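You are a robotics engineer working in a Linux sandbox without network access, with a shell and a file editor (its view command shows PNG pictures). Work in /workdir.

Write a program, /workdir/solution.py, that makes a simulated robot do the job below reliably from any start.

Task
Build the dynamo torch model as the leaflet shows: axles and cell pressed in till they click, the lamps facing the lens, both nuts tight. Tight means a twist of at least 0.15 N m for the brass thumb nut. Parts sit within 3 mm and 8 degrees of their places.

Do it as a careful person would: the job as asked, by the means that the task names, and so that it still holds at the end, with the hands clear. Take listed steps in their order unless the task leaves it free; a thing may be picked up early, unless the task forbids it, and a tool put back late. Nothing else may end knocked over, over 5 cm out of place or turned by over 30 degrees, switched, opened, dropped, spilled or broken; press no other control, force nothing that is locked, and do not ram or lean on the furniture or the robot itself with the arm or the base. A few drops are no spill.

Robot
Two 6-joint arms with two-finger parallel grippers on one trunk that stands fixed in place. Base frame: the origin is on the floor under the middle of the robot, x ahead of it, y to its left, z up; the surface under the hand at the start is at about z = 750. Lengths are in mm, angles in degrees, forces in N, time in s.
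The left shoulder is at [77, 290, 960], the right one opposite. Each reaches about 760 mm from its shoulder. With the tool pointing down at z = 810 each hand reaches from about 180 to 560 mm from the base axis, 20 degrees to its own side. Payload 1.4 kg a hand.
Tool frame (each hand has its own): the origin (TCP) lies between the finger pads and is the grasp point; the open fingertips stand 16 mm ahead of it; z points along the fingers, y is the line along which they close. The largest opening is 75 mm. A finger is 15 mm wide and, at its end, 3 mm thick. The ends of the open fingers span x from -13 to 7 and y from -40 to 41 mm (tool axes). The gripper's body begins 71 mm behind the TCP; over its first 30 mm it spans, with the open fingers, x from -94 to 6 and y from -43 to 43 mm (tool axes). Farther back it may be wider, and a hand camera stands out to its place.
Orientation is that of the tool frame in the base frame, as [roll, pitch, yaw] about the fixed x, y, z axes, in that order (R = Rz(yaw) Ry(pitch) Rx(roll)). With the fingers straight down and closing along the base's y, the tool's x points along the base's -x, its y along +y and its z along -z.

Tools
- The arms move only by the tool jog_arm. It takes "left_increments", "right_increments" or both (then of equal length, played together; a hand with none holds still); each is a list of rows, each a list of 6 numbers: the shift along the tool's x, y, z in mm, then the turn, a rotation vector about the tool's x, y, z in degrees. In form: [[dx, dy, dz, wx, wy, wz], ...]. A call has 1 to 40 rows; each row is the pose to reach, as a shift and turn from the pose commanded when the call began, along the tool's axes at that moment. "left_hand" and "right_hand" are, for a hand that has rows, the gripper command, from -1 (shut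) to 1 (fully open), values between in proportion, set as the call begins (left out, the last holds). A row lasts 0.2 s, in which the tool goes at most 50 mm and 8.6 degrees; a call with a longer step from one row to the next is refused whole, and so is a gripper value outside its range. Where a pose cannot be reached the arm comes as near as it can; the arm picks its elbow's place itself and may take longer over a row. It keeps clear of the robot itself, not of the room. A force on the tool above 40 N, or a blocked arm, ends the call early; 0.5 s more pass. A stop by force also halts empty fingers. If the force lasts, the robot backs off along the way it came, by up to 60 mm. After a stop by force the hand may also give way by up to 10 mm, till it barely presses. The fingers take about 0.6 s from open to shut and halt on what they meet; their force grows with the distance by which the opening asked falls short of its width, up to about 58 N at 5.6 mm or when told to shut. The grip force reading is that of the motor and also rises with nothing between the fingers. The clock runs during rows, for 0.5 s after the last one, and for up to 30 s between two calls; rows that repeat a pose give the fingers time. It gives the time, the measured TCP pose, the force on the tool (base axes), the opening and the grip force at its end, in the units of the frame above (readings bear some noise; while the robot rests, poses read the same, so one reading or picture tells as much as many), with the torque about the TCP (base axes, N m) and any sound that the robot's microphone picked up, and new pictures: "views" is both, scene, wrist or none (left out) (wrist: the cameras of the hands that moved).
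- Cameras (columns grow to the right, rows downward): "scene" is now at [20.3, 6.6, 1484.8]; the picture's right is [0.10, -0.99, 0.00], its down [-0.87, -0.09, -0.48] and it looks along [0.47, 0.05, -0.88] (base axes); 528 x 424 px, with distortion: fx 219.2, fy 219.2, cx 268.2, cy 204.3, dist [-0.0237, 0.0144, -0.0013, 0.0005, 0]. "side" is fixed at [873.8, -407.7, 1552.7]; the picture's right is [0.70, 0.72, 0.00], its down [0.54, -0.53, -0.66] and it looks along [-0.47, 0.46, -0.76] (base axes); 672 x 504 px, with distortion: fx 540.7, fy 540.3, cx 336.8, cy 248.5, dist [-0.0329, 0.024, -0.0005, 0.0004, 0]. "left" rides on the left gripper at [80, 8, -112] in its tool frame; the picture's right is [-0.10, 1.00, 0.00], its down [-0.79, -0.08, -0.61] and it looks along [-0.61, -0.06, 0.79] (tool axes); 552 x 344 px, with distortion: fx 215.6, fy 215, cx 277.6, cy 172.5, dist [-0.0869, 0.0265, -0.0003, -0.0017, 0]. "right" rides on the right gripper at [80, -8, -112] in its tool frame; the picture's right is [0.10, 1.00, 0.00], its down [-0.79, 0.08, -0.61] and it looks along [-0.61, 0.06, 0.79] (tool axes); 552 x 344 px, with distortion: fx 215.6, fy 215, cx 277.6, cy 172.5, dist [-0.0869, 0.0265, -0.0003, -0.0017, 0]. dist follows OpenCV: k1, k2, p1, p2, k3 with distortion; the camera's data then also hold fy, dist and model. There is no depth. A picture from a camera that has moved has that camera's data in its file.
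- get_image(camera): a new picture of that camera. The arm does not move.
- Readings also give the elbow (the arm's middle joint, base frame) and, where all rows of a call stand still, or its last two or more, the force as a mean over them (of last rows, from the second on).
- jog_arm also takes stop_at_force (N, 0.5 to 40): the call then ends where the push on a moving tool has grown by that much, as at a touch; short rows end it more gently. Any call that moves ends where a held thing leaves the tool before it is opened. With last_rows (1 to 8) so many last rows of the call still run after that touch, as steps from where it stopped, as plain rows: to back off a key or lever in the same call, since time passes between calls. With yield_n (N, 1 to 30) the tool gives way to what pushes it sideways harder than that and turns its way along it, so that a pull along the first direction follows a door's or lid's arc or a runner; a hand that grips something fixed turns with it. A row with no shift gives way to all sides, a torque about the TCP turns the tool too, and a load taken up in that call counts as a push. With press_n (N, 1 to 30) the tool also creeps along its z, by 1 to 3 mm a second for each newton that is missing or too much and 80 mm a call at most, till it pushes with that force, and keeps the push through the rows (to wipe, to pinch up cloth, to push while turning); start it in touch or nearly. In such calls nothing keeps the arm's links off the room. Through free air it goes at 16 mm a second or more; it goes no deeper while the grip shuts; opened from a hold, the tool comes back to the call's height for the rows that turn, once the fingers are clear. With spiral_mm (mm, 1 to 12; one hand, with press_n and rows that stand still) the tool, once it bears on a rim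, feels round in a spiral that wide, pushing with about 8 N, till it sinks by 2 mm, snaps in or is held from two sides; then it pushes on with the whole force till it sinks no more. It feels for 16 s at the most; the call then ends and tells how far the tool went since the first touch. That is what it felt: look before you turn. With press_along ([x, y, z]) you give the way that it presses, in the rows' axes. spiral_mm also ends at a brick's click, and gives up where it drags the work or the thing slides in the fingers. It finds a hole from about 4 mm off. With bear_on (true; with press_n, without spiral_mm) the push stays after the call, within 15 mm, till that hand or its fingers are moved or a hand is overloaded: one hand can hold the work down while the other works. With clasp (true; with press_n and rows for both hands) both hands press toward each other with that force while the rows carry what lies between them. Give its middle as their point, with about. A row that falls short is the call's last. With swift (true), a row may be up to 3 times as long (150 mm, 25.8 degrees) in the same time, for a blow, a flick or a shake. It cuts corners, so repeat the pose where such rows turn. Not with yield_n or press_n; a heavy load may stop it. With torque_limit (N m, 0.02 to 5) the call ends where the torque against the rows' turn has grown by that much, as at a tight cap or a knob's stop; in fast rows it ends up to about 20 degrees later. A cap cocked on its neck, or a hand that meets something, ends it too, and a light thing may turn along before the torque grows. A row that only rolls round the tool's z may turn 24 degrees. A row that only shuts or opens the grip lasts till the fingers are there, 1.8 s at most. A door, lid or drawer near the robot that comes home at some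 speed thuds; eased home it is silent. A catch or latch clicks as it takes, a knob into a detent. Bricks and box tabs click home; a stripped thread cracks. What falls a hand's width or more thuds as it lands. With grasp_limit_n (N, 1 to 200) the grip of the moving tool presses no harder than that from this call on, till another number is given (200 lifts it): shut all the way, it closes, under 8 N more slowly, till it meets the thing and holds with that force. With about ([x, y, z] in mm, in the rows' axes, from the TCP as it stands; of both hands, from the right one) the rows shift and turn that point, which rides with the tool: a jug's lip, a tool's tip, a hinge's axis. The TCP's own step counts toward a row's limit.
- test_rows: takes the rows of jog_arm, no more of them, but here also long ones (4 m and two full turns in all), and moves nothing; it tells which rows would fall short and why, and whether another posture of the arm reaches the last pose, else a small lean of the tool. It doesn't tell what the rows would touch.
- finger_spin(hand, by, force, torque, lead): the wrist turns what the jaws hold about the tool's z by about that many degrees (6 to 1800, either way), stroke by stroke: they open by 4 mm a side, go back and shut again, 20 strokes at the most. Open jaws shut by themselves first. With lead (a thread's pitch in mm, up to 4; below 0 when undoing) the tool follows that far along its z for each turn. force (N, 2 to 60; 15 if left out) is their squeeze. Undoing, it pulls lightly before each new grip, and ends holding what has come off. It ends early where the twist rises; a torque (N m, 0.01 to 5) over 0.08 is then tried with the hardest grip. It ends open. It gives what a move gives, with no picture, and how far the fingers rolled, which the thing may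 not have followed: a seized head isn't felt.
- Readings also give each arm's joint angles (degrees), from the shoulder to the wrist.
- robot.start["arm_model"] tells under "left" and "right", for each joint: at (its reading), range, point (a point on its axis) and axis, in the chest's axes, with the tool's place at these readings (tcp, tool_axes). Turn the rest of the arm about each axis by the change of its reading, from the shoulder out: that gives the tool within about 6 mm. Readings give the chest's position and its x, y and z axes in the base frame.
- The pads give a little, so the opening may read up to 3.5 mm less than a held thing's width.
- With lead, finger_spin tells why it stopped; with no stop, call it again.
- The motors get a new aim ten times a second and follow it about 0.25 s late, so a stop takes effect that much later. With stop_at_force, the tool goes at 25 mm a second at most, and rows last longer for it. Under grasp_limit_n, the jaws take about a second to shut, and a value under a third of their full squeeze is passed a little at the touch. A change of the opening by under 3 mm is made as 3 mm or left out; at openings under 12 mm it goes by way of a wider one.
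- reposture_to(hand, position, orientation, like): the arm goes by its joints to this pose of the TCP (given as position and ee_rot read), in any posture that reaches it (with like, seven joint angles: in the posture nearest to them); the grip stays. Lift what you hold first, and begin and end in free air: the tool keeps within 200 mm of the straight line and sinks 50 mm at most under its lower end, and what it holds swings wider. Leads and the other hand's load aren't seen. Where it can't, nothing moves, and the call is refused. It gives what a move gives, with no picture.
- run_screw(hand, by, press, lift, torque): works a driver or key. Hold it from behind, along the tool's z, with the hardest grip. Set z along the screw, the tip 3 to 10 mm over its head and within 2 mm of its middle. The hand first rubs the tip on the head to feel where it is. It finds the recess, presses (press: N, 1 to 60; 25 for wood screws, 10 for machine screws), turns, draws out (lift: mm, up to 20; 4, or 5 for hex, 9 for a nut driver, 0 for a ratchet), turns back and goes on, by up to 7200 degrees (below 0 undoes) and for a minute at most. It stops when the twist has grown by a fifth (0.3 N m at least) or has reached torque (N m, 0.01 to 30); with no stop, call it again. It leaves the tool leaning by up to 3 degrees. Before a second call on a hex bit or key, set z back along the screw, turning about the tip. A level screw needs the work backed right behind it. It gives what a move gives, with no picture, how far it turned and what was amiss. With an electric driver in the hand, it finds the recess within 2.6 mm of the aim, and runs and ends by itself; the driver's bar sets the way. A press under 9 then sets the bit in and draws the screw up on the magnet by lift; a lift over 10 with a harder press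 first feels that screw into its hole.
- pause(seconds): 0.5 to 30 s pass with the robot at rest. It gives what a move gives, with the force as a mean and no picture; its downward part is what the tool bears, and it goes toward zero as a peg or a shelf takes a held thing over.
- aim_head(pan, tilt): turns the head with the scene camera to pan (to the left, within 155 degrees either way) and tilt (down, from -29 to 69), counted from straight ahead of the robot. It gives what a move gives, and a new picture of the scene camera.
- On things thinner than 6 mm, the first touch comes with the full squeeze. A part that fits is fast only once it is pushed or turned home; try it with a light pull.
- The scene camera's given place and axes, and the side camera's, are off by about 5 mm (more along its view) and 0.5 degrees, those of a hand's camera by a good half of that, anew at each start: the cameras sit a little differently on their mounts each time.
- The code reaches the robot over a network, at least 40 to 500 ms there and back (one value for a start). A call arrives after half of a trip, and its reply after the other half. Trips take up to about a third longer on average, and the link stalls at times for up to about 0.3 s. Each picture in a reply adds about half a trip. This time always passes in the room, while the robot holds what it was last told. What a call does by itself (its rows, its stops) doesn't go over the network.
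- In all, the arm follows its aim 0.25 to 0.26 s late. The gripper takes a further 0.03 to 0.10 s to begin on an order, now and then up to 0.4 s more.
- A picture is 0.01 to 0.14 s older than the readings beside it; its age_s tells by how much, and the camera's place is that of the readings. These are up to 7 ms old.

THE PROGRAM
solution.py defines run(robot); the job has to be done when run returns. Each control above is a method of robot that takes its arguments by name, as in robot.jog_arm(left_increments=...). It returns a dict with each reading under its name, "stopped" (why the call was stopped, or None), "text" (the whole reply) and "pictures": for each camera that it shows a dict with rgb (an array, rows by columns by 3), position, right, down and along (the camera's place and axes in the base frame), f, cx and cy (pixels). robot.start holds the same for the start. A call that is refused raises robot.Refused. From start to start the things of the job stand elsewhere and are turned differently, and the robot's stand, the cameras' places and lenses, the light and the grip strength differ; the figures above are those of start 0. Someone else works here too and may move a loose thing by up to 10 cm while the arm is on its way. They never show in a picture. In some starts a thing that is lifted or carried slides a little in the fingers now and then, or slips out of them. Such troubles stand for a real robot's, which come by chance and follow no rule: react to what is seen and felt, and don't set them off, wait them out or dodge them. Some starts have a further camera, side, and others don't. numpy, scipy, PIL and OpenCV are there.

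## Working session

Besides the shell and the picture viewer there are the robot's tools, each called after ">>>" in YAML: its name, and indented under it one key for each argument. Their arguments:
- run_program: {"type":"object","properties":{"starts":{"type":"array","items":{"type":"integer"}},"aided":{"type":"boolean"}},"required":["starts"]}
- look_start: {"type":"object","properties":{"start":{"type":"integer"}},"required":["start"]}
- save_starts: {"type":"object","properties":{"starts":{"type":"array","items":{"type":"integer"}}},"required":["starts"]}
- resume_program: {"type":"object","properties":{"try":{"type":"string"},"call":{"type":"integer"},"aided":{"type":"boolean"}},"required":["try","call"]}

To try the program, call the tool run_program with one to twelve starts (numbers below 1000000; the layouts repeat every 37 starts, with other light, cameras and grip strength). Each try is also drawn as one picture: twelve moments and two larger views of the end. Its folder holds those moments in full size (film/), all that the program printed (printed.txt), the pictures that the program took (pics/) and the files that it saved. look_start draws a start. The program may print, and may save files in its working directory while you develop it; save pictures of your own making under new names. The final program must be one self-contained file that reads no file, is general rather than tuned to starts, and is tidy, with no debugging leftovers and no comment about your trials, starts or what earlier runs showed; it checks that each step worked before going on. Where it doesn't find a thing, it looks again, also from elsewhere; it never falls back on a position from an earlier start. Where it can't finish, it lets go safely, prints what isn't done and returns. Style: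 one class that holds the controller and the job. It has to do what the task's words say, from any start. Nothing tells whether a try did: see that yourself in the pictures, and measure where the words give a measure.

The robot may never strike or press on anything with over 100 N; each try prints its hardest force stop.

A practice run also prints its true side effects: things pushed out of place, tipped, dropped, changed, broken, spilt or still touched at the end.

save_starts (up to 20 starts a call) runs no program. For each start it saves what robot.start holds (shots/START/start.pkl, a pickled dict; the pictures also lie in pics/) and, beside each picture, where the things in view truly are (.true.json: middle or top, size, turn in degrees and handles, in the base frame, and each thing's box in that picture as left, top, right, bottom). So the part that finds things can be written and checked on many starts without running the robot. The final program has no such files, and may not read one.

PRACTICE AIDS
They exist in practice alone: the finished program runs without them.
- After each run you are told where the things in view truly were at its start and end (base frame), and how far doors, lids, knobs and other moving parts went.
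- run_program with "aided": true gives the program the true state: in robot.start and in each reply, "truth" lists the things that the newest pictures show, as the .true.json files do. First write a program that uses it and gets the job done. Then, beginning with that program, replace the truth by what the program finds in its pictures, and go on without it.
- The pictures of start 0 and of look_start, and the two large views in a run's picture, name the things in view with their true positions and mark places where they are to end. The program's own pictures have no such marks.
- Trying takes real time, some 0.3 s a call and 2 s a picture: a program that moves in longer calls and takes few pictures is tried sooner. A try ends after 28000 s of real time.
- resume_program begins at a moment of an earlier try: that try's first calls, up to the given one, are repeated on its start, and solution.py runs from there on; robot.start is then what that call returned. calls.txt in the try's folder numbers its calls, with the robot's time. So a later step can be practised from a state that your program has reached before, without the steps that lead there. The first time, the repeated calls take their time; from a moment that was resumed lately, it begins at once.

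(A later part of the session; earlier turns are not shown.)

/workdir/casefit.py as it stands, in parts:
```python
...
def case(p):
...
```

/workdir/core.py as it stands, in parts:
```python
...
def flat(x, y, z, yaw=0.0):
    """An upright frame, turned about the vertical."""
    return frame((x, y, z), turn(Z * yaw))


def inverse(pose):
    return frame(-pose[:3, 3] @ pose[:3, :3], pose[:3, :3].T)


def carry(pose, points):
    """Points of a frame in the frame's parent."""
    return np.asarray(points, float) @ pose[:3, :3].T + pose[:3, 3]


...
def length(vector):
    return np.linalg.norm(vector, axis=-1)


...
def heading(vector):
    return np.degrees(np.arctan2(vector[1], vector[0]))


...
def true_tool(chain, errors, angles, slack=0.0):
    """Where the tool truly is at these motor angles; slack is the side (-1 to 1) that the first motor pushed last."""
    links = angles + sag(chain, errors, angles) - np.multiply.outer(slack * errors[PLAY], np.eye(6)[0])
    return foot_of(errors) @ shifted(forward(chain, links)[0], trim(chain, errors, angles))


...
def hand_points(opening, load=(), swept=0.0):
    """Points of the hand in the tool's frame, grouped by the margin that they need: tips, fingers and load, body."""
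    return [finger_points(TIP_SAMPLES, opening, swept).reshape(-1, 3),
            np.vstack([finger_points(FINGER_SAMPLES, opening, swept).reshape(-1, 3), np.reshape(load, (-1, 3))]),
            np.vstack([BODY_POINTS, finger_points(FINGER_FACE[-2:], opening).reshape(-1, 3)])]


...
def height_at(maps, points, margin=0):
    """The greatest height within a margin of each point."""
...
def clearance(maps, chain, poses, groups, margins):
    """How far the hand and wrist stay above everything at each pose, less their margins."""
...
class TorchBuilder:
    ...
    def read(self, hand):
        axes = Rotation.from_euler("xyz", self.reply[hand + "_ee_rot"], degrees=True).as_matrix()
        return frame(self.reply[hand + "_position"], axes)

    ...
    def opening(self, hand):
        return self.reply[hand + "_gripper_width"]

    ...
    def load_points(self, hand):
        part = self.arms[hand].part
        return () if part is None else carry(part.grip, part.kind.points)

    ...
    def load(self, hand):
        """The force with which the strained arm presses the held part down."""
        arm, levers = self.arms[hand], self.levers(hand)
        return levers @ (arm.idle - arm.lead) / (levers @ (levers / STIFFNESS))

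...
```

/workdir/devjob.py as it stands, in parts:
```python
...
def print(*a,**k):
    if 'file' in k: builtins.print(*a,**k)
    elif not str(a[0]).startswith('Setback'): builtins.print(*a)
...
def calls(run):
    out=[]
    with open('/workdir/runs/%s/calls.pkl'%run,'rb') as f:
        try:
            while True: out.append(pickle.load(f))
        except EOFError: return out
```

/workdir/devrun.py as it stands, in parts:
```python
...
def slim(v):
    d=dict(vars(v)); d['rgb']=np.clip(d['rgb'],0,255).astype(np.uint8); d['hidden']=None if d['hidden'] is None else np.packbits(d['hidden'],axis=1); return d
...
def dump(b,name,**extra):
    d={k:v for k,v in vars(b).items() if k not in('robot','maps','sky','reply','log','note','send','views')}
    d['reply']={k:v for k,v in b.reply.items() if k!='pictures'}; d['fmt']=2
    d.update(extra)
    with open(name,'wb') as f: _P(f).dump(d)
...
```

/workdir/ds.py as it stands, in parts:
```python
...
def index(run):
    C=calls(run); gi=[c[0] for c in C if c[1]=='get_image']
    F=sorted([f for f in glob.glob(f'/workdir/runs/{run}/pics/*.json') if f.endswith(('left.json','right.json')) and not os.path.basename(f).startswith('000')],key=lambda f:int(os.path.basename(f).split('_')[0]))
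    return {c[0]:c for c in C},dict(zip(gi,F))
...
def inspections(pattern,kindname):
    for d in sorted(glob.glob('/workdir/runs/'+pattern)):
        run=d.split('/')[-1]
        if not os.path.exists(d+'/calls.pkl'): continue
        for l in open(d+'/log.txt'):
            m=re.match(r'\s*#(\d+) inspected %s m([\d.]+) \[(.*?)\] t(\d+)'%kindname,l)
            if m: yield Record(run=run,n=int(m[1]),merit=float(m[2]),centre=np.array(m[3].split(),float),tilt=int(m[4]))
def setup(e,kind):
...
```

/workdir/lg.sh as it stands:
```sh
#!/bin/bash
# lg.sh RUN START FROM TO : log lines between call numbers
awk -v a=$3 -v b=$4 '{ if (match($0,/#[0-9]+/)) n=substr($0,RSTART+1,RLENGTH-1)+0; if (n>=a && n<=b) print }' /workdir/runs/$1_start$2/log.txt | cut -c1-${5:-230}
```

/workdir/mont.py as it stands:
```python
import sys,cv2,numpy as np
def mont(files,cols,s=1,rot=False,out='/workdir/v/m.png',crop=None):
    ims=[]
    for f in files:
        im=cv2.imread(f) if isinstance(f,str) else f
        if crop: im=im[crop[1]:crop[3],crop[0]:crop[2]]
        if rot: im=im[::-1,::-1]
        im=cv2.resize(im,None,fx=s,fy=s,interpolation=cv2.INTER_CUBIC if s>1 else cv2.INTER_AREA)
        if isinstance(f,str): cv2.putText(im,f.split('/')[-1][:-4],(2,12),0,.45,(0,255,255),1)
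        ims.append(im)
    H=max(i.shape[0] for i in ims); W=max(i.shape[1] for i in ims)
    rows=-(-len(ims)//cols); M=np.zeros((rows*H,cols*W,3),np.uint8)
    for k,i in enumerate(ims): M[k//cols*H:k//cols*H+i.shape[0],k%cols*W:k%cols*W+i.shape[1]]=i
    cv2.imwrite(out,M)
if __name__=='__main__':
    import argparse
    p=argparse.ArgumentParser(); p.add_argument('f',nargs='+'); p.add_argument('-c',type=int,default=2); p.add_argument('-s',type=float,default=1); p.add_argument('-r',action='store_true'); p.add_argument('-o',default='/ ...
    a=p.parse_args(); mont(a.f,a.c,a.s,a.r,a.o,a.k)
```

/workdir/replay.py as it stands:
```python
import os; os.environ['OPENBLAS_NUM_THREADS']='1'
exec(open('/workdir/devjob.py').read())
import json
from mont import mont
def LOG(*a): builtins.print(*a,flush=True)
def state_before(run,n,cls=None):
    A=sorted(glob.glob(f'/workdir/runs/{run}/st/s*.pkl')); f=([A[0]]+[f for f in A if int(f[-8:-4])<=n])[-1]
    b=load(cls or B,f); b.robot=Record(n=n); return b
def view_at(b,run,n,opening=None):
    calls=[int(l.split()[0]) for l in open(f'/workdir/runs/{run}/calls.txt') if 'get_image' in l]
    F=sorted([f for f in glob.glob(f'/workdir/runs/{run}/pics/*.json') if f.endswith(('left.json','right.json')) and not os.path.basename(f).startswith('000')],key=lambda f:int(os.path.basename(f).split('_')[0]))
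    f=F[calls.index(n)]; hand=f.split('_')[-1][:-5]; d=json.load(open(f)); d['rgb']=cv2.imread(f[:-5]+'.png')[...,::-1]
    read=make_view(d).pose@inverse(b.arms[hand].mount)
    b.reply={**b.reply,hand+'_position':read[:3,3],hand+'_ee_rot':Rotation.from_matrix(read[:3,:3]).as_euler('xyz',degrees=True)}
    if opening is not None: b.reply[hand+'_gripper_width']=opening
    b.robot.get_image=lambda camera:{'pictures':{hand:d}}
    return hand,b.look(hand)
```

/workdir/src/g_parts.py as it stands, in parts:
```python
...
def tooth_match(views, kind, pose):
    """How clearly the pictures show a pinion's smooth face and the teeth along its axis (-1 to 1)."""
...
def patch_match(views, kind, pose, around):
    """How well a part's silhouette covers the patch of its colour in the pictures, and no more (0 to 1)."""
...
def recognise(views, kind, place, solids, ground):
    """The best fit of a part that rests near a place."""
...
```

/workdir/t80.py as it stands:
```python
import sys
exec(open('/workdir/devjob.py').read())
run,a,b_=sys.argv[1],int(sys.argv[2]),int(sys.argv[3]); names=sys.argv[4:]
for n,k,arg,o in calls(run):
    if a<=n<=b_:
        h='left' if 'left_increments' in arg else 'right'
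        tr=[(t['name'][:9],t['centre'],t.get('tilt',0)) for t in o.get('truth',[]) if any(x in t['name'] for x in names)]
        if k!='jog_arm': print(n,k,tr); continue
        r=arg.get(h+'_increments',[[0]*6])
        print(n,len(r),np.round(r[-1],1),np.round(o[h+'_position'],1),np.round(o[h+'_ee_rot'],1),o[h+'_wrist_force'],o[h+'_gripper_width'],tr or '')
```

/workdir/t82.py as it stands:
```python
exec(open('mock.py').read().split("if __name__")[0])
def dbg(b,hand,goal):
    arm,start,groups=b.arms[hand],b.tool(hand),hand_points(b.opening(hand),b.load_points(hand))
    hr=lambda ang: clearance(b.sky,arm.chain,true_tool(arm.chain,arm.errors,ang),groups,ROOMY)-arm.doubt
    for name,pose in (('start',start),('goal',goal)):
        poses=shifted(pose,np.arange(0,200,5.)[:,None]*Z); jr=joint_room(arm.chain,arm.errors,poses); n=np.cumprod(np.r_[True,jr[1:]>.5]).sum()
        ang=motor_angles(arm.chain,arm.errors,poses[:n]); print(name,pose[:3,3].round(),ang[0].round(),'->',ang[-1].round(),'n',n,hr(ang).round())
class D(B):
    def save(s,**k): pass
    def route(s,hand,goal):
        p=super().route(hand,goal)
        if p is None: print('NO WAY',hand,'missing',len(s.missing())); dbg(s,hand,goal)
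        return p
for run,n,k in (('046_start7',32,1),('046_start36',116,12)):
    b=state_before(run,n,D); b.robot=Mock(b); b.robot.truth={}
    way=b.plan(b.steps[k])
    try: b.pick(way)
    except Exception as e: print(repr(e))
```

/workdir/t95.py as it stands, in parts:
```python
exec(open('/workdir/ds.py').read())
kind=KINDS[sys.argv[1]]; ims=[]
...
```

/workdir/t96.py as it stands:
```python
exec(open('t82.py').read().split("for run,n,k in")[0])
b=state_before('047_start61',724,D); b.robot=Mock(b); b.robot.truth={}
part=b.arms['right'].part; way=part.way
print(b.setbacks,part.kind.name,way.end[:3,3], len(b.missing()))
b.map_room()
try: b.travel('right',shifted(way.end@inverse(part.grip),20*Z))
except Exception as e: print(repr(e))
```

```bash
cd /workdir && cat >> t96.py <<'EOF'
hand='right'; arm=b.arms[hand]; groups=hand_points(b.opening(hand),b.load_points(hand))
hr=lambda ang: clearance(b.sky,arm.chain,true_tool(arm.chain,arm.errors,ang),groups,ROOMY)-arm.doubt
A=np.array([29,17,83,84,104,-74.]); E=np.array([34,66,35,77,74,96.]); H=np.r_[34,HUB_POSTURE[1:]]
print(arm.chain.limits.T)
for p,q in ((A,E),(A,H),(H,E),(A,np.r_[H[:5],-74]),(np.r_[H[:5],-74],np.r_[H[:5],96]),(np.r_[H[:5],96],E)):
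    L=np.linspace(p,q,14); print(hr(L).round(), true_tool(arm.chain,arm.errors,L)[[0,6,-1],:3,3].round().tolist())
EOF
python t96.py 2>&1 | tail -8| cut -c1-400; python t80.py 047_start43 1220 1225 | cut -c1-200;  grep -n "^12[12][0-9]" runs/047_start43/calls.txt | sed -n 11,14p | cut -c1-200; python - <<'EOF'
exec(open('/workdir/devjob.py').read())
for c in calls('047_start43'):
    if c[0] in(1221,1222): builtins.print(c[3]['text'][:900]); builtins.print(c[2].keys())
EOF
```

```text
[[-148.    -88.     23.76  -88.      2.   -118.  ]
 [ 173.    118.    175.     88.    178.    118.  ]]
[214. 196. 184. 172. 143. 117. 106. 100.  83.  72.  58.  -5.  17.  13.] [[381.0, -222.0, 1005.0], [392.0, -104.0, 937.0], [443.0, 58.0, 853.0]]
[214. 203. 200. 196. 192. 189. 186. 183. 181. 180. 183. 181. 180. 178.] [[381.0, -222.0, 1005.0], [351.0, -189.0, 988.0], [320.0, -134.0, 972.0]]
[178. 172. 174. 152. 131. 123. 114. 104.  93.  30.  16.   3.  31.  13.] [[320.0, -134.0, 972.0], [379.0, -31.0, 943.0], [443.0, 58.0, 853.0]]
[214. 203. 200. 198. 194. 192. 190. 188. 186. 184. 182. 188. 166. 155.] [[381.0, -222.0, 1005.0], [377.0, -189.0, 991.0], [370.0, -149.0, 981.0]]
[155. 163. 163. 181. 180. 179. 178. 178. 179. 180. 182. 167. 168. 171.] [[370.0, -149.0, 981.0], [318.0, -131.0, 972.0], [332.0, -70.0, 983.0]]
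[171. 156. 150. 145. 138. 129. 119.  57.  45.  32.  27.  38.  41.  13.] [[332.0, -70.0, 983.0], [400.0, 1.0, 950.0], [443.0, 58.0, 853.0]]
1220 get_image []
1221 1 [0. 0. 0. 0. 0. 0.] [285.  175.8 868.7] [179.3  -6.2   0.1] [1.0, -0.3, 0.8] 26.0 
1222 17 [-22.2 407.7  18.3  -5.6  -6.   89.5] [ 263.8 -231.1  853.8] [178.7  -0.3 -89.5] [0.3, 0.0, 0.2] 26.0 
1223 3 [ 6.1 -1.2  6.8 -0.3  0.7  0.1] [ 266.1 -236.3  848.8] [178.4  -0.8 -89.6] [-0.6, 0.0, 0.9] 26.0 
1224 1 [0. 0. 0. 0. 0. 0.] [ 266.3 -236.8  848.6] [178.4  -0.8 -89.6] [-0.5, 0.6, 0.4] 30.0 
1225 4 [  0.9   1.  -30.   -0.    0.    0. ] [ 265.9 -238.3  876.9] [178.2  -1.  -89.6] [-0.5, -0.2, -1.2] 30.0 
1220:1220 1710.1 s get_image
1221:1221 1712.3 s jog_arm
1222:1222 1716.4 s jog_arm
1223:1223 1717.6 s jog_arm
t: 1712.3
left_position: [287.8, 501.9, 1005.8]
left_ee_rot: [178.4, 0.7, -139.3]
left_wrist_force: [0.6, 0.5, 0.5]
left_mean force: [-0.28, 0.12, -0.11]
left_ft_torque: [0.0, -0.01, -0.01]
left_gripper_width: 58.0
left_grasp_force: 0.0
left_joint angles: [-40.7, 16.6, 0.0, 79.6, 83.2, 91.6, 0.0]
left_elbow: [131.9, 362.0, 1213.0]
right_position: [285.0, 175.8, 868.7]
right_ee_rot: [179.3, -6.2, 0.1]
right_wrist_force: [1.0, -0.3, 0.8]
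right_mean force: [0.35, 2.05, 0.01]
right_ft_torque: [0.0, 0.0, 0.0]
right_gripper_width: 26.0
right_grasp_force: 0.0
right_joint angles: [71.1, 61.3, 0.0, 38.7, 78.7, 96.1, -109.0]
right_elbow: [140.9, -61.9, 1087.0]
right joints allow a turn about the tool's z of: [10.0, 0.0]
chest position: [-0.1, -0.1, 960.2]
chest axes: [[1.0, 0.0, 0.0], [0.0, 1.0, 0.0], [0.0, 0.0, 1.0]]
head pan, tilt: [10.0, 62.0]
dict_keys(['right_increments', 'right_hand'])
t: 1716.4
left_position: [287.8, 501.8, 1005.8]
left_ee_rot: [178.4, 0.7, -139.3]
left_wrist_force: [0.1, -0.1, 0.1]
left_ft_torque: [0.0, -0.01, -0.01]
left_gripper_width: 58.0
left_grasp_force: 0.2
left_joint angles: [-40.7, 16.6, 0.0, 79.6, 83.2, 91.6, 0.0]
left_elbow: [131.9, 362.0, 1213.0]
right_position: [263.8, -231.1, 853.8]
right_ee_rot: [178.7, -0.3, -89.5]
right_wrist_force: [0.3, 0.0, 0.2]
right_ft_torque: [0.0, 0.0, 0.01]
right_gripper_width: 26.0
right_grasp_force: 0.0
right_joint angles: [28.8, 0.5, 0.0, 134.4, 46.5, 89.7, -61.7]
right_elbow: [79.0, -289.1, 1224.1]
right joints allow a turn about the tool's z of: [200.0, -50.0]
chest position: [-0.1, -0.1, 960.2]
chest axes: [[1.0, 0.0, 0.0], [0.0, 1.0, 0.0], [0.0, 0.0, 1.0]]
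head pan, tilt: [10.0, 62.0]
dict_keys(['right_increments'])
```

```bash
cd /workdir && bash lg.sh 047 38 850 1420 150 | grep -v "closed\|found\|STOCK\| case " | sed -E 's/ +/ /g; s/peck aim (\[[^]]*\]) at (\[[^]]*\]).*/p\2/' | awk '{ if ($1 ~ /^p\[/) printf "%s", $0; else printf "\n%s", $0}' | cut -c1-330 | head -75
```

```text
 #854 grip 0.88 n72 [-0.4 -0.1 -0.1 0. 0. 0. ] slid 0.92  p[-0.2 0.8 -3.3 -0.5]
 ENGAGED 0
 slid [ 1. -0. -0.7 -0.2 -0.3 -0. ] [0.9, -1.3, 5.8] load 5.0
 #866 pressed [ 1. -0. -0.7 -0.2 -0.3 -0. ] (-1.1, -0.3, 860)
 #870 verify m1.24 [-0.1 0.2 0.9 -0.7 0.1 0.1] [([367.0, 33.0, 804.0], 0)]
04:04 #870 t1260 cpu107 STEP 13 lens try 0
#870 PLAN lens right SEAT merit 6.2 w5 pitch 0 -> 0 tcp [-0. -7. -8.] from [ 330. -196. 801.] to [361. 11. 827.] cpu 0.7
 #874 sight m0.88 [-2.7 -0.2 -0. -0. 0. -0.1] [([337.0, -195.0, 780.0], 0)]
 #883 grip 0.61 n42 [ 0.4 -0.4 -0. 0.2 0. -0. ] slid 0.74 [ 0.4 -0.5 -1.7 0.2 11.9 -0.3] p[-0.4 -0.5 -0.3 -0.4] p[ 1.5 -0.6 -0.3 0.6] p[ 0.8 0.1 -0.2 -0.1] p[ 0.5 0.3 -0.1 0.2]
 #923 grip 0.35 n25 [ 0.6 -0.3 0. -0. 0. -1. ] slid 0.37  p[-0.7 -0.5 -0.8 0.3] p[-0.9 0.5 0.7 -0.2] p[-1. -0.8 0.1 -0.2] p[ 0.7 1.4 0.4 -0.5]
#960 SETBACK the lens did not go in
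04:10 #962 t1361 cpu110 STEP 13 lens try 1
#962 PLAN lens right SEAT merit 6.1 w5 pitch 0 -> 0 tcp [-0. -7. -8.] from [ 328. -196. 801.] to [362. 12. 826.] cpu 2.7
 #964 grip 0.33 n23 [ 0.1 -0. -0. -0. 0. -0.1] slid 0.41 [-2. 0.2 -1.9 -0.1 7.1 -0.4] p[ 0.8 0. -0.2 -0.2] p[ 0.4 -0.3 0.2 -0.3] p[-0.5 0.9 0.3 0.2] p[ 0.4 -1.1 0. -0.5]
 #1007 grip 0.36 n26 [ 0.1 -0. 0. -0. 0. 0. ] slid 0.49 [-0.3 0.2 -1.2 0. 12.5 -0.8] p[-0.2 0.1 -0.8 -0.4] p[-0.6 -1.1 0.2 -0.3] p[-2.4 0.2 0.1 0.2] p[ 2.2 -1.5 0.1 0.4]
#1045 SETBACK the lens did not go in
04:15 #1047 t1450 cpu115 STEP 13 lens try 2
#1047 PLAN lens right RELAY1 (direct 0.1) merit 6.6 w5 pitch 0 -> 0 tcp [-0. -7. -8.] from [ 328. -196. 801.] to [ 406. -165. 800.] cpu 3.0
 #1049 grip 0.45 n25 [-0.1 0.4 -0. 0.1 0. 2.1] slid 0.48 
 #1066 inspected lens m0.69 [ 401. -158. 780.] t0 flat
#1066 PLAN lens right SEAT merit 7.4 w5 pitch 0 -> 0 tcp [ 0. 7. 46.] from [ 401. -158. 760.] to [362. 12. 787.] cpu 0.4
 #1069 sight m0.22 [-5.1 -1.5 0. 0. 0. -0. ] [([408.0, -160.0, 780.0], 0)]
 #1075 grip 0.30 n12 [ 0.9 -0.6 0. 0. -0. -1.2] slid 0.54 [ 3.5 -1. 1.1 0.3 11.9 -0.7] p[-1. 0.6 0.8 -0. ] p[ 0.9 -0.7 -6.7 -0.1]
 ENGAGED 1
 slid [ 1.3 -1.2 1.5 0.1 -0.1 0.1] [-1.7, 1.3, 6.3] load 4.6
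 #1097 pressed [ 1.3 -1.2 1.5 0.1 -0.1 0.1] (-0.1, -1.0, 1092)
 #1101 verify m1.00 [-0. 0.1 -2.6 -0.3 -0.2 -0.8] [([370.0, 12.0, 812.0], 14)]
 #1107 verify m0.64 [ 0.2 -0. 2.7 -0.4 -0.3 -0.1] [([370.0, 12.0, 812.0], 14)]
 #1113 inspected lens m0.22 [331. -93. 761.] t98 
 #1119 inspected lens m0.19 [190. -97. 781.] t23 
 #1125 inspected lens m0.70 [327. -54. 762.] t96 
#1125 SETBACK the lens has left its seat
04:19 #1128 t1565 cpu126 STEP 13 lens try 3
 #1134 inspected lens m0.25 [337. -71. 779.] t11 
holder lens 0.20
 #1155 inspected lens m0.52 [339. -53. 762.] t90 flat
#1155 PLAN lens left RELAY2 (direct -inf) merit 4.5 w50 pitch 0 -> 0 tcp [16. 0. 35.] from [339. -73. 762.] to [260. 455. 762.] cpu 7.0
 #1159 sight m0.01 [-2. 2.8 0. -0. 0. -0. ] []
#1159 SETBACK the lens is no longer where it was
04:20 #1162 t1632 cpu142 STEP 13 lens try 4
 #1169 inspected lens m0.51 [338. -55. 765.] t101 
#1169 PLAN lens left RELAY2 (direct -inf) merit 6.6 w50 pitch 11 -> 0 tcp [16. 0. 28.] from [338. -74. 769.] to [392. 460. 762.] cpu 6.2
 #1173 sight m0.00 [ 0.6 -2.6 -0. -0. -0. -0. ] []
#1173 SETBACK the lens is no longer where it was
04:21 #1176 t1673 cpu149 STEP 13 lens try 5
 #1183 inspected lens m0.31 [339. -55. 765.] t102 
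holder lens 0.40
 #1203 inspected lens m0.24 [286. 280. 780.] t95 
holder lens 0.30
 #1279 inspected lens m0.94 [366. 13. 812.] t14 
#1279 PLAN lens right SEAT merit 7.9 w5 pitch 14 -> 0 tcp [-0. -7. 52.] from [370. 13. 792.] to [360. 11. 786.] cpu 0.3
 #1283 sight m0.78 [-0.5 -0.8 0. -0. 0. -0.1] [([370.0, 12.0, 812.0], 14)]
 #1291 grip 0.72 n51 [ 1. -0.3 -0. 0.1 4.3 0. ] slid 0.72  p[-0.4 -1.2 -2. -0.4] p[ 1.7 -0.6 -0.6 -0.2] p[ 0.1 -0.7 -0. 0.2] p[ 0. -0.2 -0.4 -0.3]
 #1330 grip 0.42 n30 [-0. -0.1 -0. -0.1 -0.2 -1.3] slid 0.45  p[-0.6 -1. -0.6 0. ] p[-0.2 0.7 3.2 -0.2] p[-1.6 -0.1 -2. 0.1] p[ 0.8 -1.2 -0.9 -0.2]
#1372 SETBACK the lens did not go in
04:31 #1374 t1975 cpu175 STEP 13 lens try 6
#1374 PLAN lens right RELAY1 (direct -1.5) merit 6.0 w5 pitch 14 -> 0 tcp [-0. -7. 52.] from [370. 12. 792.] to [216. -65. 760.] cpu 3.4
 #1376 grip 0.47 n27 [-0.5 0.3 -0. 0.1 -1.2 1. ] slid 0.47 
 #1394 inspected lens m0.51 [217. -66. 782.] t5 
#1394 PLAN lens right SEAT merit 7.7 w5 pitch 8 -> 7 tcp [-0. -5. 48.] from [218. -64. 762.] to [363. 12. 787.] cpu 0.5
 #1397 sight m0.21 [ 6.4 5.2 0. 0. -0. -0. ] [([223.0, -68.0, 780.0], 0)]
 #1407 grip 0.45 n31 [ 0.4 -0.2 0. 0. 0.3 -0.6] slid 0.31  p[-0.2 -0.4 -3.7 -0.2]
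 ENGAGED 0
 slid [-0.9 -1. 0.6 0.1 0. 0. ] [0.3, 1.7, 5.1] load 4.9
 #1420 pressed [-0.9 -1. 0.6 0.1 0. 0. ] (0.3, 0.2, 1415)
```

```bash
cd /workdir && cat > t97.py <<'EOF'
exec(open('/workdir/ds.py').read())
import re
for run in sorted(glob.glob('/workdir/runs/04[67]_start*')):
    run=run.split('/')[-1]; L=open(f'/workdir/runs/{run}/log.txt').read()
    m=re.search(r'STEP 13.*?(?=STEP 14|END)',L,re.S)
    if not m: continue
    C,F=index(run); out=[]
    for l in m[0].split('\n'):
        if 'PLAN' in l: out.append('| '+' '.join(l.split()[3:5]+l.split()[-0:0])+' '+re.search(r'w\d+ pitch \d+ -> \d+',l)[0])
        g=re.match(r'\s*#(\d+) grip ([\d.]+) n(\d+) (\[.*?\]) slid ([\d.]+)',l)
        if g:
            T=[t for t in C[int(g[1])][3].get('truth',[]) if 'lens' in t['name']]
            out.append('g%s/%s T%s'%(g[2],g[5],T and T[0].get('tilt',0)))
        if 'peck' in l: out.append('p%s'%re.findall(r'-?[\d.]+',l.split(' at ')[1])[2])
        if 'SETBACK' in l: out.append('X')
        v=re.search(r'verify m([\d.]+).*\], (\d+)\)',l)
        if v: out.append('v%s T%s'%(v[1],v[2]))
    print(run[2:].replace('_start','/'),' '.join(out)[:330])
EOF
python t97.py; D=runs/047_start38/dbg; python mont.py $D/0874_sight* $D/0883_grip.jpg $D/0923_grip.jpg $D/1007_grip.jpg $D/1069_sight* $D/1075_grip.jpg $D/1101_verify* $D/1107_verify* $D/1291_grip.jpg $D/1397_sight* -c 5 -s 1
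```

```text
6/22 | right SEAT w50 pitch 14 -> 15 g0.23/0.79 T0 p-1. p0.3 p-1. p-2. g0.81/0.85 T8 p0.8 p0.8 p-0.2 p0.2 X | right RELAY1 w50 pitch 16 -> 15 g0.42/0.42 T7 | right SEAT w5 pitch 7 -> 8 g0.09/0.25 T1 p-9.6 v1.19 T0
6/29 | right SEAT w50 pitch 8 -> 7 g0.75/0.82 T1 p-1.7 p0. p1.1 p-0.6 g0.58/0.74 T2 p0.1 p-0.5 p0.8 p0.4 X | right RELAY1 w50 pitch 8 -> 7 g0.49/0.64 T2 | right SEAT w5 pitch 8 -> 8 g0.29/0.34 T1 p-8.8 v1.47 T0
6/36 | right SEAT w50 pitch 7 -> 7 g0.47/0.76 T1 p3.3 p-0.4 p-8.8 v0.74 T0
6/8 | right SEAT w50 pitch 7 -> 7 X | right SEAT w50 pitch 7 -> 7 g0.73/0.75 T1 p-6.9 v0.82 T0
7/38 | right SEAT w5 pitch 0 -> 0 g0.61/0.74 T1 p-0.3 p-0.3 p-0.2 p-0.1 g0.35/0.37 T0 p-0.8 p0.7 p0.1 p0.4 X | right SEAT w5 pitch 0 -> 0 g0.33/0.41 T1 p-0.2 p0.2 p0.3 p0. g0.36/0.49 T0 p-0.8 p0.2 p0.1 p0.1 X | right RELAY1 w5 pitch 0 -> 0 g0.45/0.48 T0 | right SEAT w5 pitch 0 -> 0 g0.30/0.54 T1 p0.8 p-6.7 v1.00 T14 v0.64 T14 X | lef
7/40 | right SEAT w5 pitch 1 -> 0 g0.39/0.31 T0 p-3.4 v1.37 T0
7/43 | right SEAT w5 pitch 8 -> 8 g0.64/0.62 T1 p-7.5 v1.61 T2
7/46 | right SEAT w5 pitch 0 -> 0 X | right SEAT w5 pitch 8 -> 7 g0.63/0.60 T1 p-4.8 v1.48 T0
7/48 | right SEAT w5 pitch 0 -> 0 g0.26/0.32 T1 p-3.4 v1.48 T0
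7/49 | right SEAT w5 pitch 8 -> 8 X | right SEAT w5 pitch 7 -> 8 g0.03/0.04 T1 p-6.4 v0.97 T0
7/51 | right SEAT w5 pitch 7 -> 7 X | right SEAT w5 pitch 7 -> 7 g0.62/0.74 T1 p0.2 p0. p-0.1 p0. g0.41/0.41 T0 p-3.2 v1.35 T0
7/53 | right SEAT w5 pitch 15 -> 15 X | right SEAT w5 pitch 15 -> 15 g0.40/0.54 T0 p-8.2 v1.18 T0
7/56 | right SEAT w5 pitch 1 -> 0 g0.22/0.41 T1 p-6.5 v1.46 T0
7/61 | right SEAT w5 pitch 0 -> 0 g0.35/0.21 T1 p-5.8 v1.44 T0
7/68 | right RELAY1 w5 pitch 0 -> 0 g0.56/0.61 T0 | left SEAT w5 pitch 23 -> 23 g0.32/0.42 T0 p-4.5 v1.15 T0
7/69 | right SEAT w5 pitch 0 -> 0 g0.25/0.34 T0 p-8.7 v1.44 T0
```

View /workdir/v/m.png

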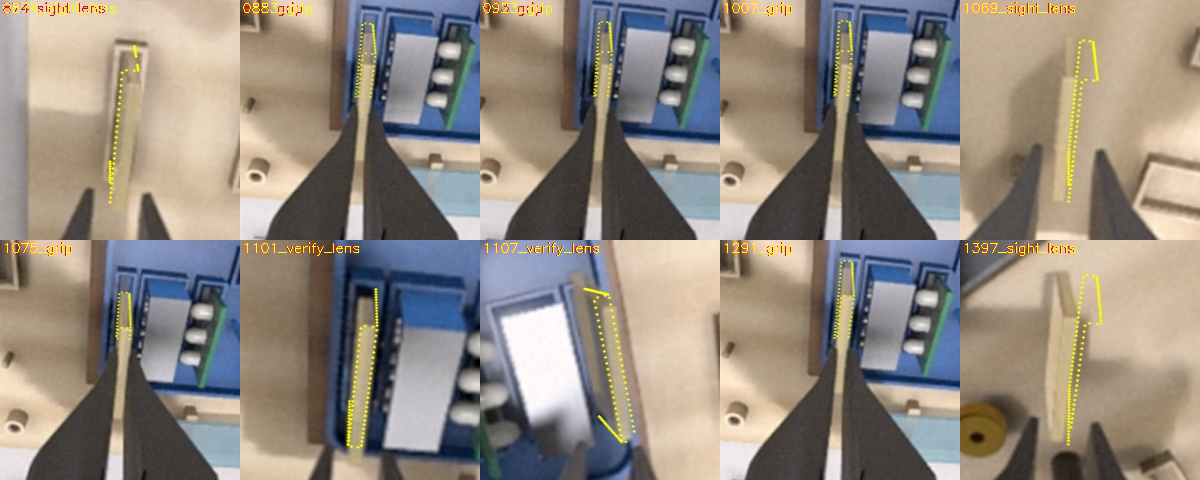

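```bash
cd /workdir && cat > t98.py <<'EOF'
import re,glob,collections,numpy as np
S=collections.defaultdict(list); V=collections.defaultdict(list); P=collections.defaultdict(list)
for d in sorted(glob.glob('runs/047_start*')):
    kind=None; pecks=0
    for l in open(d+'/log.txt'):
        m=re.search(r'PLAN (.*?) (left|right)',l)
        if m: kind=m[1]
        m=re.search(r'sight m([\d.]+) \[(.*?)\]',l)
        if m: g=np.array(m[2].split(),float); S[kind].append((float(m[1]),np.hypot(*g[:2])))
        m=re.search(r'verify m([\d.]+) \[(.*?)\]',l)
        if m: g=np.array(m[2].split(),float); V[kind].append((float(m[1]),g[2]))
        if 'peck' in l: pecks+=1
        if 'pressed' in l: P[kind].append(pecks); pecks=0
for k in S:
    s=np.array(S[k]); ok=s[s[:,0]>.4]; v=np.array(V[k])
    print('%-13s sight n%d m %s shift %s | verify n%d m %s |dz| %s | pecks %s'%(k,len(s),np.percentile(s[:,0],[10,50]).round(2),np.percentile(ok[:,1],[50,90,100]).round(1),len(v),np.percentile(v[:,0],[0,20,50]).round(2),np.percentile(abs(v[:,1]),[50,90,100]).round(1),np.bincount(P[k]).tolist()[1:]))
EOF
python t98.py; bash lg.sh 047 69 640 1100 150 | grep -v "closed\|peck\| case \|ENGAGED\|holder" | cut -c1-140 | head -50
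```

```text
axle          sight n40 m [0.85 1.06] shift [1.2 2.2 5.5] | verify n39 m [0.82 1.11 1.26] |dz| [0.8 2.1 3.4] | pecks [35, 1]
coil          sight n15 m [0.24 0.98] shift [0.8 1.4 1.8] | verify n12 m [0.68 0.94 1.08] |dz| [0.4 0.7 0.9] | pecks [8, 1, 3]
black pinion  sight n17 m [0.55 1.04] shift [1.2 2.7 3. ] | verify n14 m [0.48 0.7  0.79] |dz| [0.7 1.9 2.3] | pecks [8, 2, 1, 1]
lever         sight n16 m [0.44 0.64] shift [1.  1.6 1.7] | verify n12 m [0.97 1.06 1.12] |dz| [1.2 1.8 2.1] | pecks [10, 0, 1, 0, 0, 1]
flywheel      sight n14 m [0.98 1.12] shift [1.  2.2 2.8] | verify n12 m [1.18 1.26 1.3 ] |dz| [1.  1.6 2.2] | pecks [10, 0, 2]
yellow gear   sight n14 m [0.61 0.97] shift [1.1 1.8 6.6] | verify n12 m [1.18 1.21 1.28] |dz| [0.7 1.1 1.1] | pecks [6, 2, 3, 1]
white pinion  sight n21 m [0.44 0.9 ] shift [1.1 3.6 4.6] | verify n12 m [0.69 0.72 0.79] |dz| [0.8 1.9 2.4] | pecks [12]
switch        sight n21 m [0.  0.8] shift [1.2 2.3 3. ] | verify n12 m [0.73 0.88 0.96] |dz| [0.6 1.2 1.3] | pecks [10, 1, 1]
cell          sight n27 m [0.77 0.99] shift [1.1 2.  3.1] | verify n14 m [0.44 0.56 0.61] |dz| [0.9 1.9 2.5] | pecks [9, 1, 0, 0, 0, 0, 0, 0, 1]
lamp board    sight n14 m [0.72 0.94] shift [1.2 2.1 2.3] | verify n14 m [0.44 0.59 0.7 ] |dz| [0.3 0.8 1.2] | pecks [9, 3]
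reflector     sight n22 m [0.98 1.22] shift [1. 2. 3.] | verify n12 m [0.97 1.09 1.21] |dz| [0.8 1.6 1.8] | pecks [9, 1, 1, 0, 0, 1]
lens          sight n22 m [0.07 0.74] shift [2.1 4.1 5.4] | verify n14 m [0.64 1.09 1.37] |dz| [0.8 2.2 2.7] | pecks [10, 0, 0, 0, 1, 0, 0, 0, 1, 0, 0, 0, 0, 0, 0, 0, 0, 1]
sleeve        sight n27 m [0.75 1.03] shift [1.3 2.2 2.7] | verify n30 m [0.32 0.57 0.68] |dz| [0.8 1.8 2.2] | pecks [18, 4, 1, 0, 1]
cover         sight n17 m [0.32 0.68] shift [1.  2.1 2.8] | verify n12 m [1.13 1.2  1.28] |dz| [0.2 0.7 0.9] | pecks [7, 1, 2, 1, 1]
nut           sight n58 m [0.28 0.6 ] shift [1.  2.8 7.1] | verify n49 m [0.09 0.84 1.27] |dz| [0.4 1.7 2.4] | pecks [18, 4, 0, 0, 0, 0, 0, 0, 1, 0, 0, 0, 1]
   #696 inspected white pinion m0.50 [233.  47. 761.] t90 flat
#696 STOCK missing []
#696 PLAN white pinion left RELAY2 (direct -inf) merit 5.8 w22 pitch 8 -> 8 tcp [-13.   0.   6.] from [226.  45. 761.] to [336. 324. 771.] c
   #699 sight m0.44 [ 2.6 -1.8 -0.   0.  -0.   0. ] [([222.0, 56.0, 761.0], 90)]
   #706 grip 0.15 n11 [-1.3 -0.  -0.   0.  -0.1 -0. ] slid 0.33 [ 4.8  0.1  2.9 -0.   0.6 -0. ]
   #725 inspected white pinion m0.31 [334. 330. 771.] t90 flat
found white pinion [0.42, 0.27, 0.24, 0.17, 0.1, 0.02] m0.42 [623. 210. 761.] t90 flat
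   #744 inspected white pinion m0.18 [623. 206. 761.] t90 flat
   #750 inspected white pinion m0.25 [331. 330. 771.] t90 flat
   #756 inspected white pinion m0.34 [340. 327. 771.] t90 flat
#756 STOCK missing ['white pinion']
found white pinion [0.35, 0.23, 0.15, 0.08, 0.02, 0.0] m0.35 [341. 325. 769.] t93 
   #830 inspected white pinion m0.42 [339. 324. 771.] t90 flat
   #837 inspected white pinion m0.15 [ 417. -373.  761.] t90 flat
#837 STOCK missing ['white pinion']
#837 SETBACK the white pinion was not found
04:01 #840 t1420 cpu145 STEP 8 white pinion try 1
found white pinion [0.37, 0.3, 0.29, 0.08, 0.07, 0.02] m0.37 [334. 326. 769.] t8 
   #858 inspected white pinion m0.26 [338. 324. 771.] t90 flat
   #864 inspected white pinion m0.38 [338. 327. 771.] t90 flat
   #870 inspected white pinion m0.38 [339. 328. 771.] t90 flat
#870 STOCK missing ['white pinion']
found white pinion [0.41, 0.35, 0.13, 0.12, 0.07, 0.07] m0.41 [338. 329. 773.] t83 
   #942 inspected white pinion m0.43 [339. 329. 773.] t79 
   #949 inspected white pinion m0.05 [ 577. -324.  773.] t78 
#949 STOCK missing ['white pinion']
#949 SETBACK the white pinion was not found
04:05 #952 t1636 cpu169 STEP 8 white pinion try 2
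found white pinion [0.4, 0.26, 0.25, 0.12, 0.03, 0.0] m0.40 [623. 207. 761.] t90 flat
   #972 inspected white pinion m0.20 [625. 208. 761.] t94 
   #978 inspected white pinion m0.40 [341. 325. 770.] t98 
   #984 inspected white pinion m0.25 [342. 326. 771.] t90 flat
#984 STOCK missing ['white pinion']
found white pinion [0.45, 0.44, 0.14, 0.09, 0.01, 0.01] m0.45 [339. 325. 771.] t90 flat
   #1058 inspected white pinion m0.64 [339. 326. 771.] t90 flat
#1058 STOCK missing []
#1058 PLAN white pinion left RELAY1 (direct 1.6) merit 3.1 w22 pitch 38 -> 52 tcp [-8.  0. 16.] from [337. 319. 771.] to [ 273. -170.  760.]
   #1061 sight m0.68 [ 3.9 -0.4 -0.  -0.   0.   0. ] [([331.0, 330.0, 771.0], 90)]
#1061 SETBACK the white pinion is no longer where it was
04:08 #1064 t1851 cpu195 STEP 8 white pinion try 3
   #1070 inspected white pinion m0.49 [339. 328. 770.] t80 
#1070 PLAN white pinion left RELAY1 (direct -0.6) merit 4.3 w22 pitch 28 -> 53 tcp [ 8.  0. -2.] from [341. 335. 771.] to [408. 352. 774.] c
   #1073 sight m0.55 [ 3.  -0.4  0.  -0.  -0.   0. ] [([331.0, 330.0, 771.0], 90)]
   #1080 jog_arm t1877 {} | stopped in row 20 (left hand): the held thing left the tool; the commanded pose is now the measured one
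#1080 SETBACK the white pinion slipped out of the fingers
04:09 #1083 t1881 cpu197 STEP 8 white pinion try 4
#1096 STOCK missing []
#1096 PLAN white pinion left SEAT merit 7.9 w22 pitch 0 -> 0 tcp [ 0.  0. 20.] from [392. 351. 760.] to [446.  60. 809.] cpu 0.2
   #1099 sight m0.78 [ 1.2  0.4  0.  -0.   0.   0. ] [([387.0, 354.0, 767.0], 180)]
```

```bash
cd /workdir && D=runs/047_start69/dbg; python mont.py $D/0696_insp* $D/0725_insp* $D/0756_insp* $D/0830_insp* $D/0864_insp* $D/1058_insp* $D/1070_insp* -c 9 -s .55
```

```text
(no output)
```

View /workdir/v/m.png

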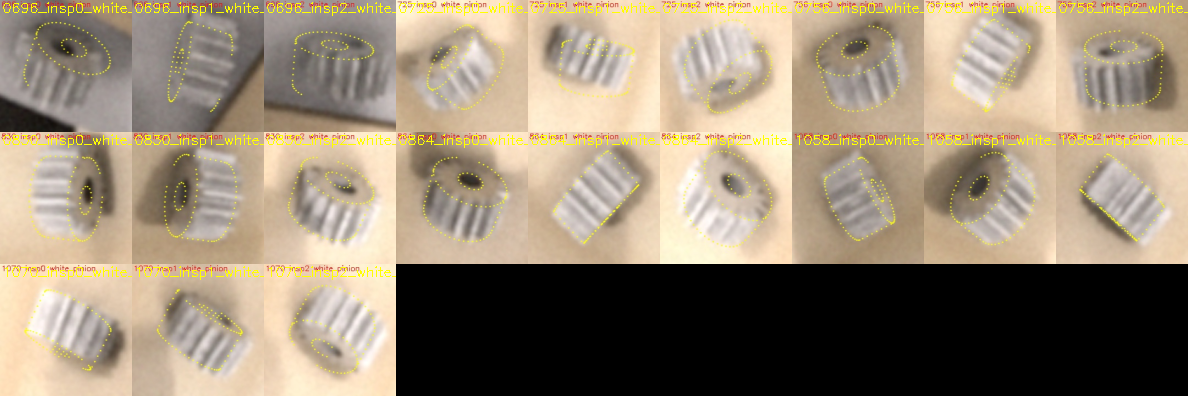

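```bash
cd /workdir && cat > t99.py <<'EOF'
exec(open('/workdir/ds.py').read())
for name in KINDS:
    if name in('nut','cell'): continue
    tr,fa=[],[]
    for e in inspections('04[567]_*',name):
        C,F=index(e.run); ns=[k for k in F if k<=e.n][-3:]
        T=[t for k in ns for t in C[k][3].get('truth',[]) if NAMES.get(name,name) in t['name'] and length(np.array(t['centre'])-e.centre)<18]
        (tr if T else fa).append('%.2f%s'%(e.merit,'L' if 45<e.tilt<135 else ''))
    print(name,'TRUE',' '.join(sorted(tr)[:16]),'| FALSE',' '.join(sorted(fa)[::-1][:12]))
for name in('nut','cell'): print(name,' '.join(sorted('%.2f%s'%(e.merit,'L' if 45<e.tilt<135 else '') for e in inspections('04[567]_*',name) if e.merit<.62)))
EOF
python t99.py
```

```text
cover TRUE 0.61 0.72 0.80 0.89 1.01 | FALSE 
lever TRUE 0.84 0.93 0.96 1.01 1.06 1.17 | FALSE 0.36
yellow gear TRUE 0.51 0.69 0.83 0.84 0.90 0.95 0.97 1.03 1.04 1.05 | FALSE 
coil TRUE 0.80 0.92 | FALSE 0.01 0.00
switch TRUE 0.49L 0.65 0.67 0.69 0.70L 0.74 0.75 0.75 0.77 0.78 0.79L 0.80 0.84 0.85L 0.86 0.86L | FALSE 
lamp board TRUE 0.51 0.55 0.56 0.71 0.75 0.84 0.84 0.86 0.89 0.93 1.00 1.09 1.10 | FALSE 
lens TRUE 0.51 0.69 0.74 0.77 0.83 0.85 0.86 0.89 0.94 0.95 1.21 | FALSE 0.70L 0.52L 0.51L 0.31L 0.25 0.24L 0.22L 0.19
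black pinion TRUE 0.62L 0.76L 0.84L 0.89L 0.89L 0.93L 1.03 1.04 1.20 1.34 1.34 | FALSE 
sleeve TRUE 0.63 0.70 0.71L 0.81 0.89 0.89 0.93 0.98 1.06 1.24 1.24 | FALSE 
white pinion TRUE 0.25L 0.25L 0.26L 0.30L 0.31 0.31L 0.34L 0.38L 0.38L 0.38L 0.39L 0.40L 0.42L 0.43 0.43L 0.44L | FALSE 0.29L 0.26L 0.23 0.22L 0.21 0.20L 0.20L 0.18L 0.15L 0.13L 0.05L
flywheel TRUE 0.81 0.86 0.91 0.94 0.95 0.97 0.99 1.03 1.17 | FALSE 0.04
reflector TRUE 0.55L 0.69 0.74 0.74 0.74 0.78 0.80 0.82 0.83L 0.87L 0.90 0.90 0.92 0.93L 0.93L 0.94 | FALSE 
axle TRUE 0.82 0.89 0.95 0.99 1.01 1.09 | FALSE 1.27 0.93 0.89 0.85
nut 0.00 0.02L 0.03L 0.04 0.04L 0.06L 0.07L 0.09 0.09 0.09L 0.10 0.11L 0.11L 0.12L 0.13L 0.14 0.14 0.15L 0.16L 0.17L 0.19 0.19 0.20 0.20 0.20L 0.22 0.23 0.24L 0.25L 0.29L 0.48 0.51 0.51 0.53 0.53L 0.55 0.58 0.59L 0.60L 0.61L
cell 0.31L 0.34 0.35L 0.38L 0.39 0.59L
```

```bash
cd /workdir && cat > t100.py <<'EOF'
exec(open('/workdir/ds.py').read())
kind=WHITE_PINION; D=[]
for e in inspections('04[567]_*',kind.name):
    b,views,around,ground,T=setup(e,kind); C,F=index(e.run)
    if T and length(np.array(T['centre'])-e.centre)>18: T=None
    if T:
        tc=[t for k in sorted(F) if k<=e.n for t in C[k][3].get('truth',[]) if 'case' in t['name']]
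        tc=tc[-1]; M=b.case@inverse(flat(*tc['centre'][:2],760,tc['turn'] if 'turn' in tc else heading(b.case[:,0]))); T=(carry(M,np.array(T['centre'])),T.get('tilt',0))
    D.append((e,[slim(v) for v in views],around,ground[0][:],T))
print(tc)
with open('wp.pkl','wb') as f: _P(f).dump(D)
EOF
python t100.py; ls -la wp.pkl; cat > t101.py <<'EOF'
exec(open('/workdir/ds.py').read())
kind=WHITE_PINION; D=_U(open('wp.pkl','rb')).load()
shade0=shade
def shade1(solids,which,normal):
    c=shade0(solids,which,normal); white=np.array([s.colour=='white' for s,_ in solids]+[False])[which]
    c[white&(normal[:,2]<LIM)]=np.nan; return c
LIM=float(sys.argv[1]); shade=shade1
for e,V,around,g,T in D:
    if e.merit>.66 and e.tilt<45: continue
    views=[fat(v) for v in V]; ground={0:g}; place=np.r_[e.centre[:2],height_at(ground,e.centre)]
    f=recognise(views,kind,place,around,ground); m=carry(f.pose,kind.middle)
    print(e.run[2:].replace('_start','/'),e.n,'T%d'%T[1] if T else 'F','m%.2f t%.0f'%(f.merit,np.degrees(np.arccos(f.pose[2,2]))),'e%.1f'%length((m-T[0])[:2]) if T else '','p%.2f k%.2f'%(patch_match(views,kind,f.pose,around),tooth_match(views,kind,f.pose)))
EOF
python t101.py -2 > o1.txt 2>&1 & python t101.py 0.5 > o2.txt 2>&1; wait; paste o1.txt <(cut -d' ' -f4- o2.txt) | sort -k3,3
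```

```text
{'name': 'torch model case', 'centre': [405.0, 45.0, 805.0], 'size': [310.0, 156.0, 91.0], 'yaw': -90.0, 'tilt': 0, 'foot_top_z': [760.0, 851.0]}
-rw-r--r-- 1 agent agent 214615114 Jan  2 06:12 wp.pkl
7/43 148 F m0.06 t82  p0.00 k-0.10	m0.07 t84  p0.00 k-0.11
7/43 161 F m0.08 t9  p0.59 k0.33	m0.07 t0  p0.62 k0.39
7/46 161 F m0.29 t0  p0.58 k-0.37	m0.22 t0  p0.59 k-0.37
7/69 158 F m0.30 t96  p0.74 k-0.21	m0.24 t91  p0.77 k-0.28
7/69 365 F m0.21 t90  p0.98 k-0.22	m0.28 t86  p0.99 k-0.29
7/69 371 F m0.32 t78  p0.97 k-0.05	m0.34 t90  p0.94 k-0.26
7/69 377 F m0.23 t104  p0.65 k-0.18	m0.39 t95  p0.69 k-0.14
7/69 744 F m0.18 t90  p0.94 k-0.21	m0.32 t90  p0.91 k-0.24
7/69 837 F m0.23 t0  p0.48 k-0.34	m0.40 t8  p0.47 k-0.27
7/69 949 F m0.06 t94  p0.13 k0.01	m0.04 t90  p0.27 k-0.03
7/69 972 F m0.20 t94  p0.93 k-0.16	m0.23 t90  p0.70 k-0.15
6/17 537 T0 m0.89 t0 e1.3 p0.70 k0.13	m0.85 t0 e1.3 p0.70 k0.14
7/46 567 T0 m0.87 t0 e3.1 p0.74 k0.06	m0.89 t0 e3.1 p0.73 k0.05
7/68 689 T180 m1.17 t0 e1.4 p0.72 k0.27	m1.18 t0 e1.4 p0.73 k0.26
7/43 155 T29 m0.30 t0 e2.9 p0.82 k-0.17	m0.43 t0 e3.1 p0.82 k-0.17
7/46 154 T32 m0.44 t12 e3.9 p0.78 k-0.21	m0.61 t94 e2.5 p0.77 k-0.34
7/46 535 T90 m0.27 t90 e7.9 p0.43 k0.02	m0.78 t90 e1.3 p0.76 k0.44
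7/68 156 T90 m0.41 t90 e3.1 p0.97 k-0.21	m0.46 t90 e5.9 p0.98 k-0.29
7/68 525 T90 m0.56 t90 e3.2 p0.99 k0.36	m0.91 t90 e2.2 p0.99 k0.29
7/68 556 T90 m0.29 t90 e2.1 p0.62 k-0.07	m0.80 t90 e2.2 p0.81 k0.36
7/68 575 T90 m0.56 t90 e0.1 p0.73 k0.42	m1.13 t90 e2.5 p0.76 k0.37
7/68 581 T90 m0.40 t83 e3.6 p0.48 k-0.15	m0.94 t90 e1.8 p0.75 k0.26
7/68 587 T90 m0.34 t90 e3.1 p0.44 k-0.25	m0.86 t90 e1.4 p0.70 k0.46
7/68 659 T90 m0.64 t90 e3.9 p0.62 k0.10	m0.93 t90 e1.3 p0.71 k0.39
7/69 1058 T90 m0.64 t90 e1.3 p0.67 k0.39	m0.89 t90 e1.6 p0.68 k0.40
7/69 1070 T90 m0.51 t80 e1.6 p0.63 k0.27	m0.62 t90 e3.2 p0.75 k0.52
7/69 152 T90 m0.42 t90 e7.9 p0.91 k0.14	m0.73 t90 e3.4 p0.91 k0.16
7/69 164 T90 m0.43 t90 e7.9 p0.91 k0.06	m0.89 t90 e2.4 p0.90 k0.40
7/69 696 T90 m0.47 t90 e6.3 p0.89 k0.17	m0.87 t90 e1.7 p0.89 k0.32
7/69 725 T90 m0.30 t90 e6.9 p0.55 k-0.09	m0.63 t90 e2.9 p0.71 k0.32
7/69 750 T90 m0.28 t94 e4.9 p0.49 k-0.06	m0.68 t90 e3.2 p0.64 k0.25
7/69 756 T90 m0.24 t90 e9.0 p0.45 k0.10	m0.65 t90 e2.2 p0.64 k0.35
7/69 830 T90 m0.35 t85 e7.1 p0.49 k0.02	m0.80 t90 e3.0 p0.56 k0.16
7/69 858 T90 m0.29 t90 e2.8 p0.44 k-0.10	m0.68 t90 e3.2 p0.61 k0.32
7/69 864 T90 m0.26 t90 e11.7 p0.39 k0.08	m0.59 t90 e2.6 p0.62 k0.38
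7/69 870 T90 m0.38 t90 e1.5 p0.52 k-0.04	m0.72 t90 e3.3 p0.65 k0.23
7/69 942 T90 m0.23 t90 e7.8 p0.39 k-0.18	m0.76 t90 e3.5 p0.66 k0.35
7/69 978 T90 m0.33 t90 e1.3 p0.49 k-0.10	m0.83 t90 e2.2 p0.62 k0.27
7/69 984 T90 m0.21 t98 e7.0 p0.42 k-0.22	m0.62 t90 e2.8 p0.64 k0.29
```

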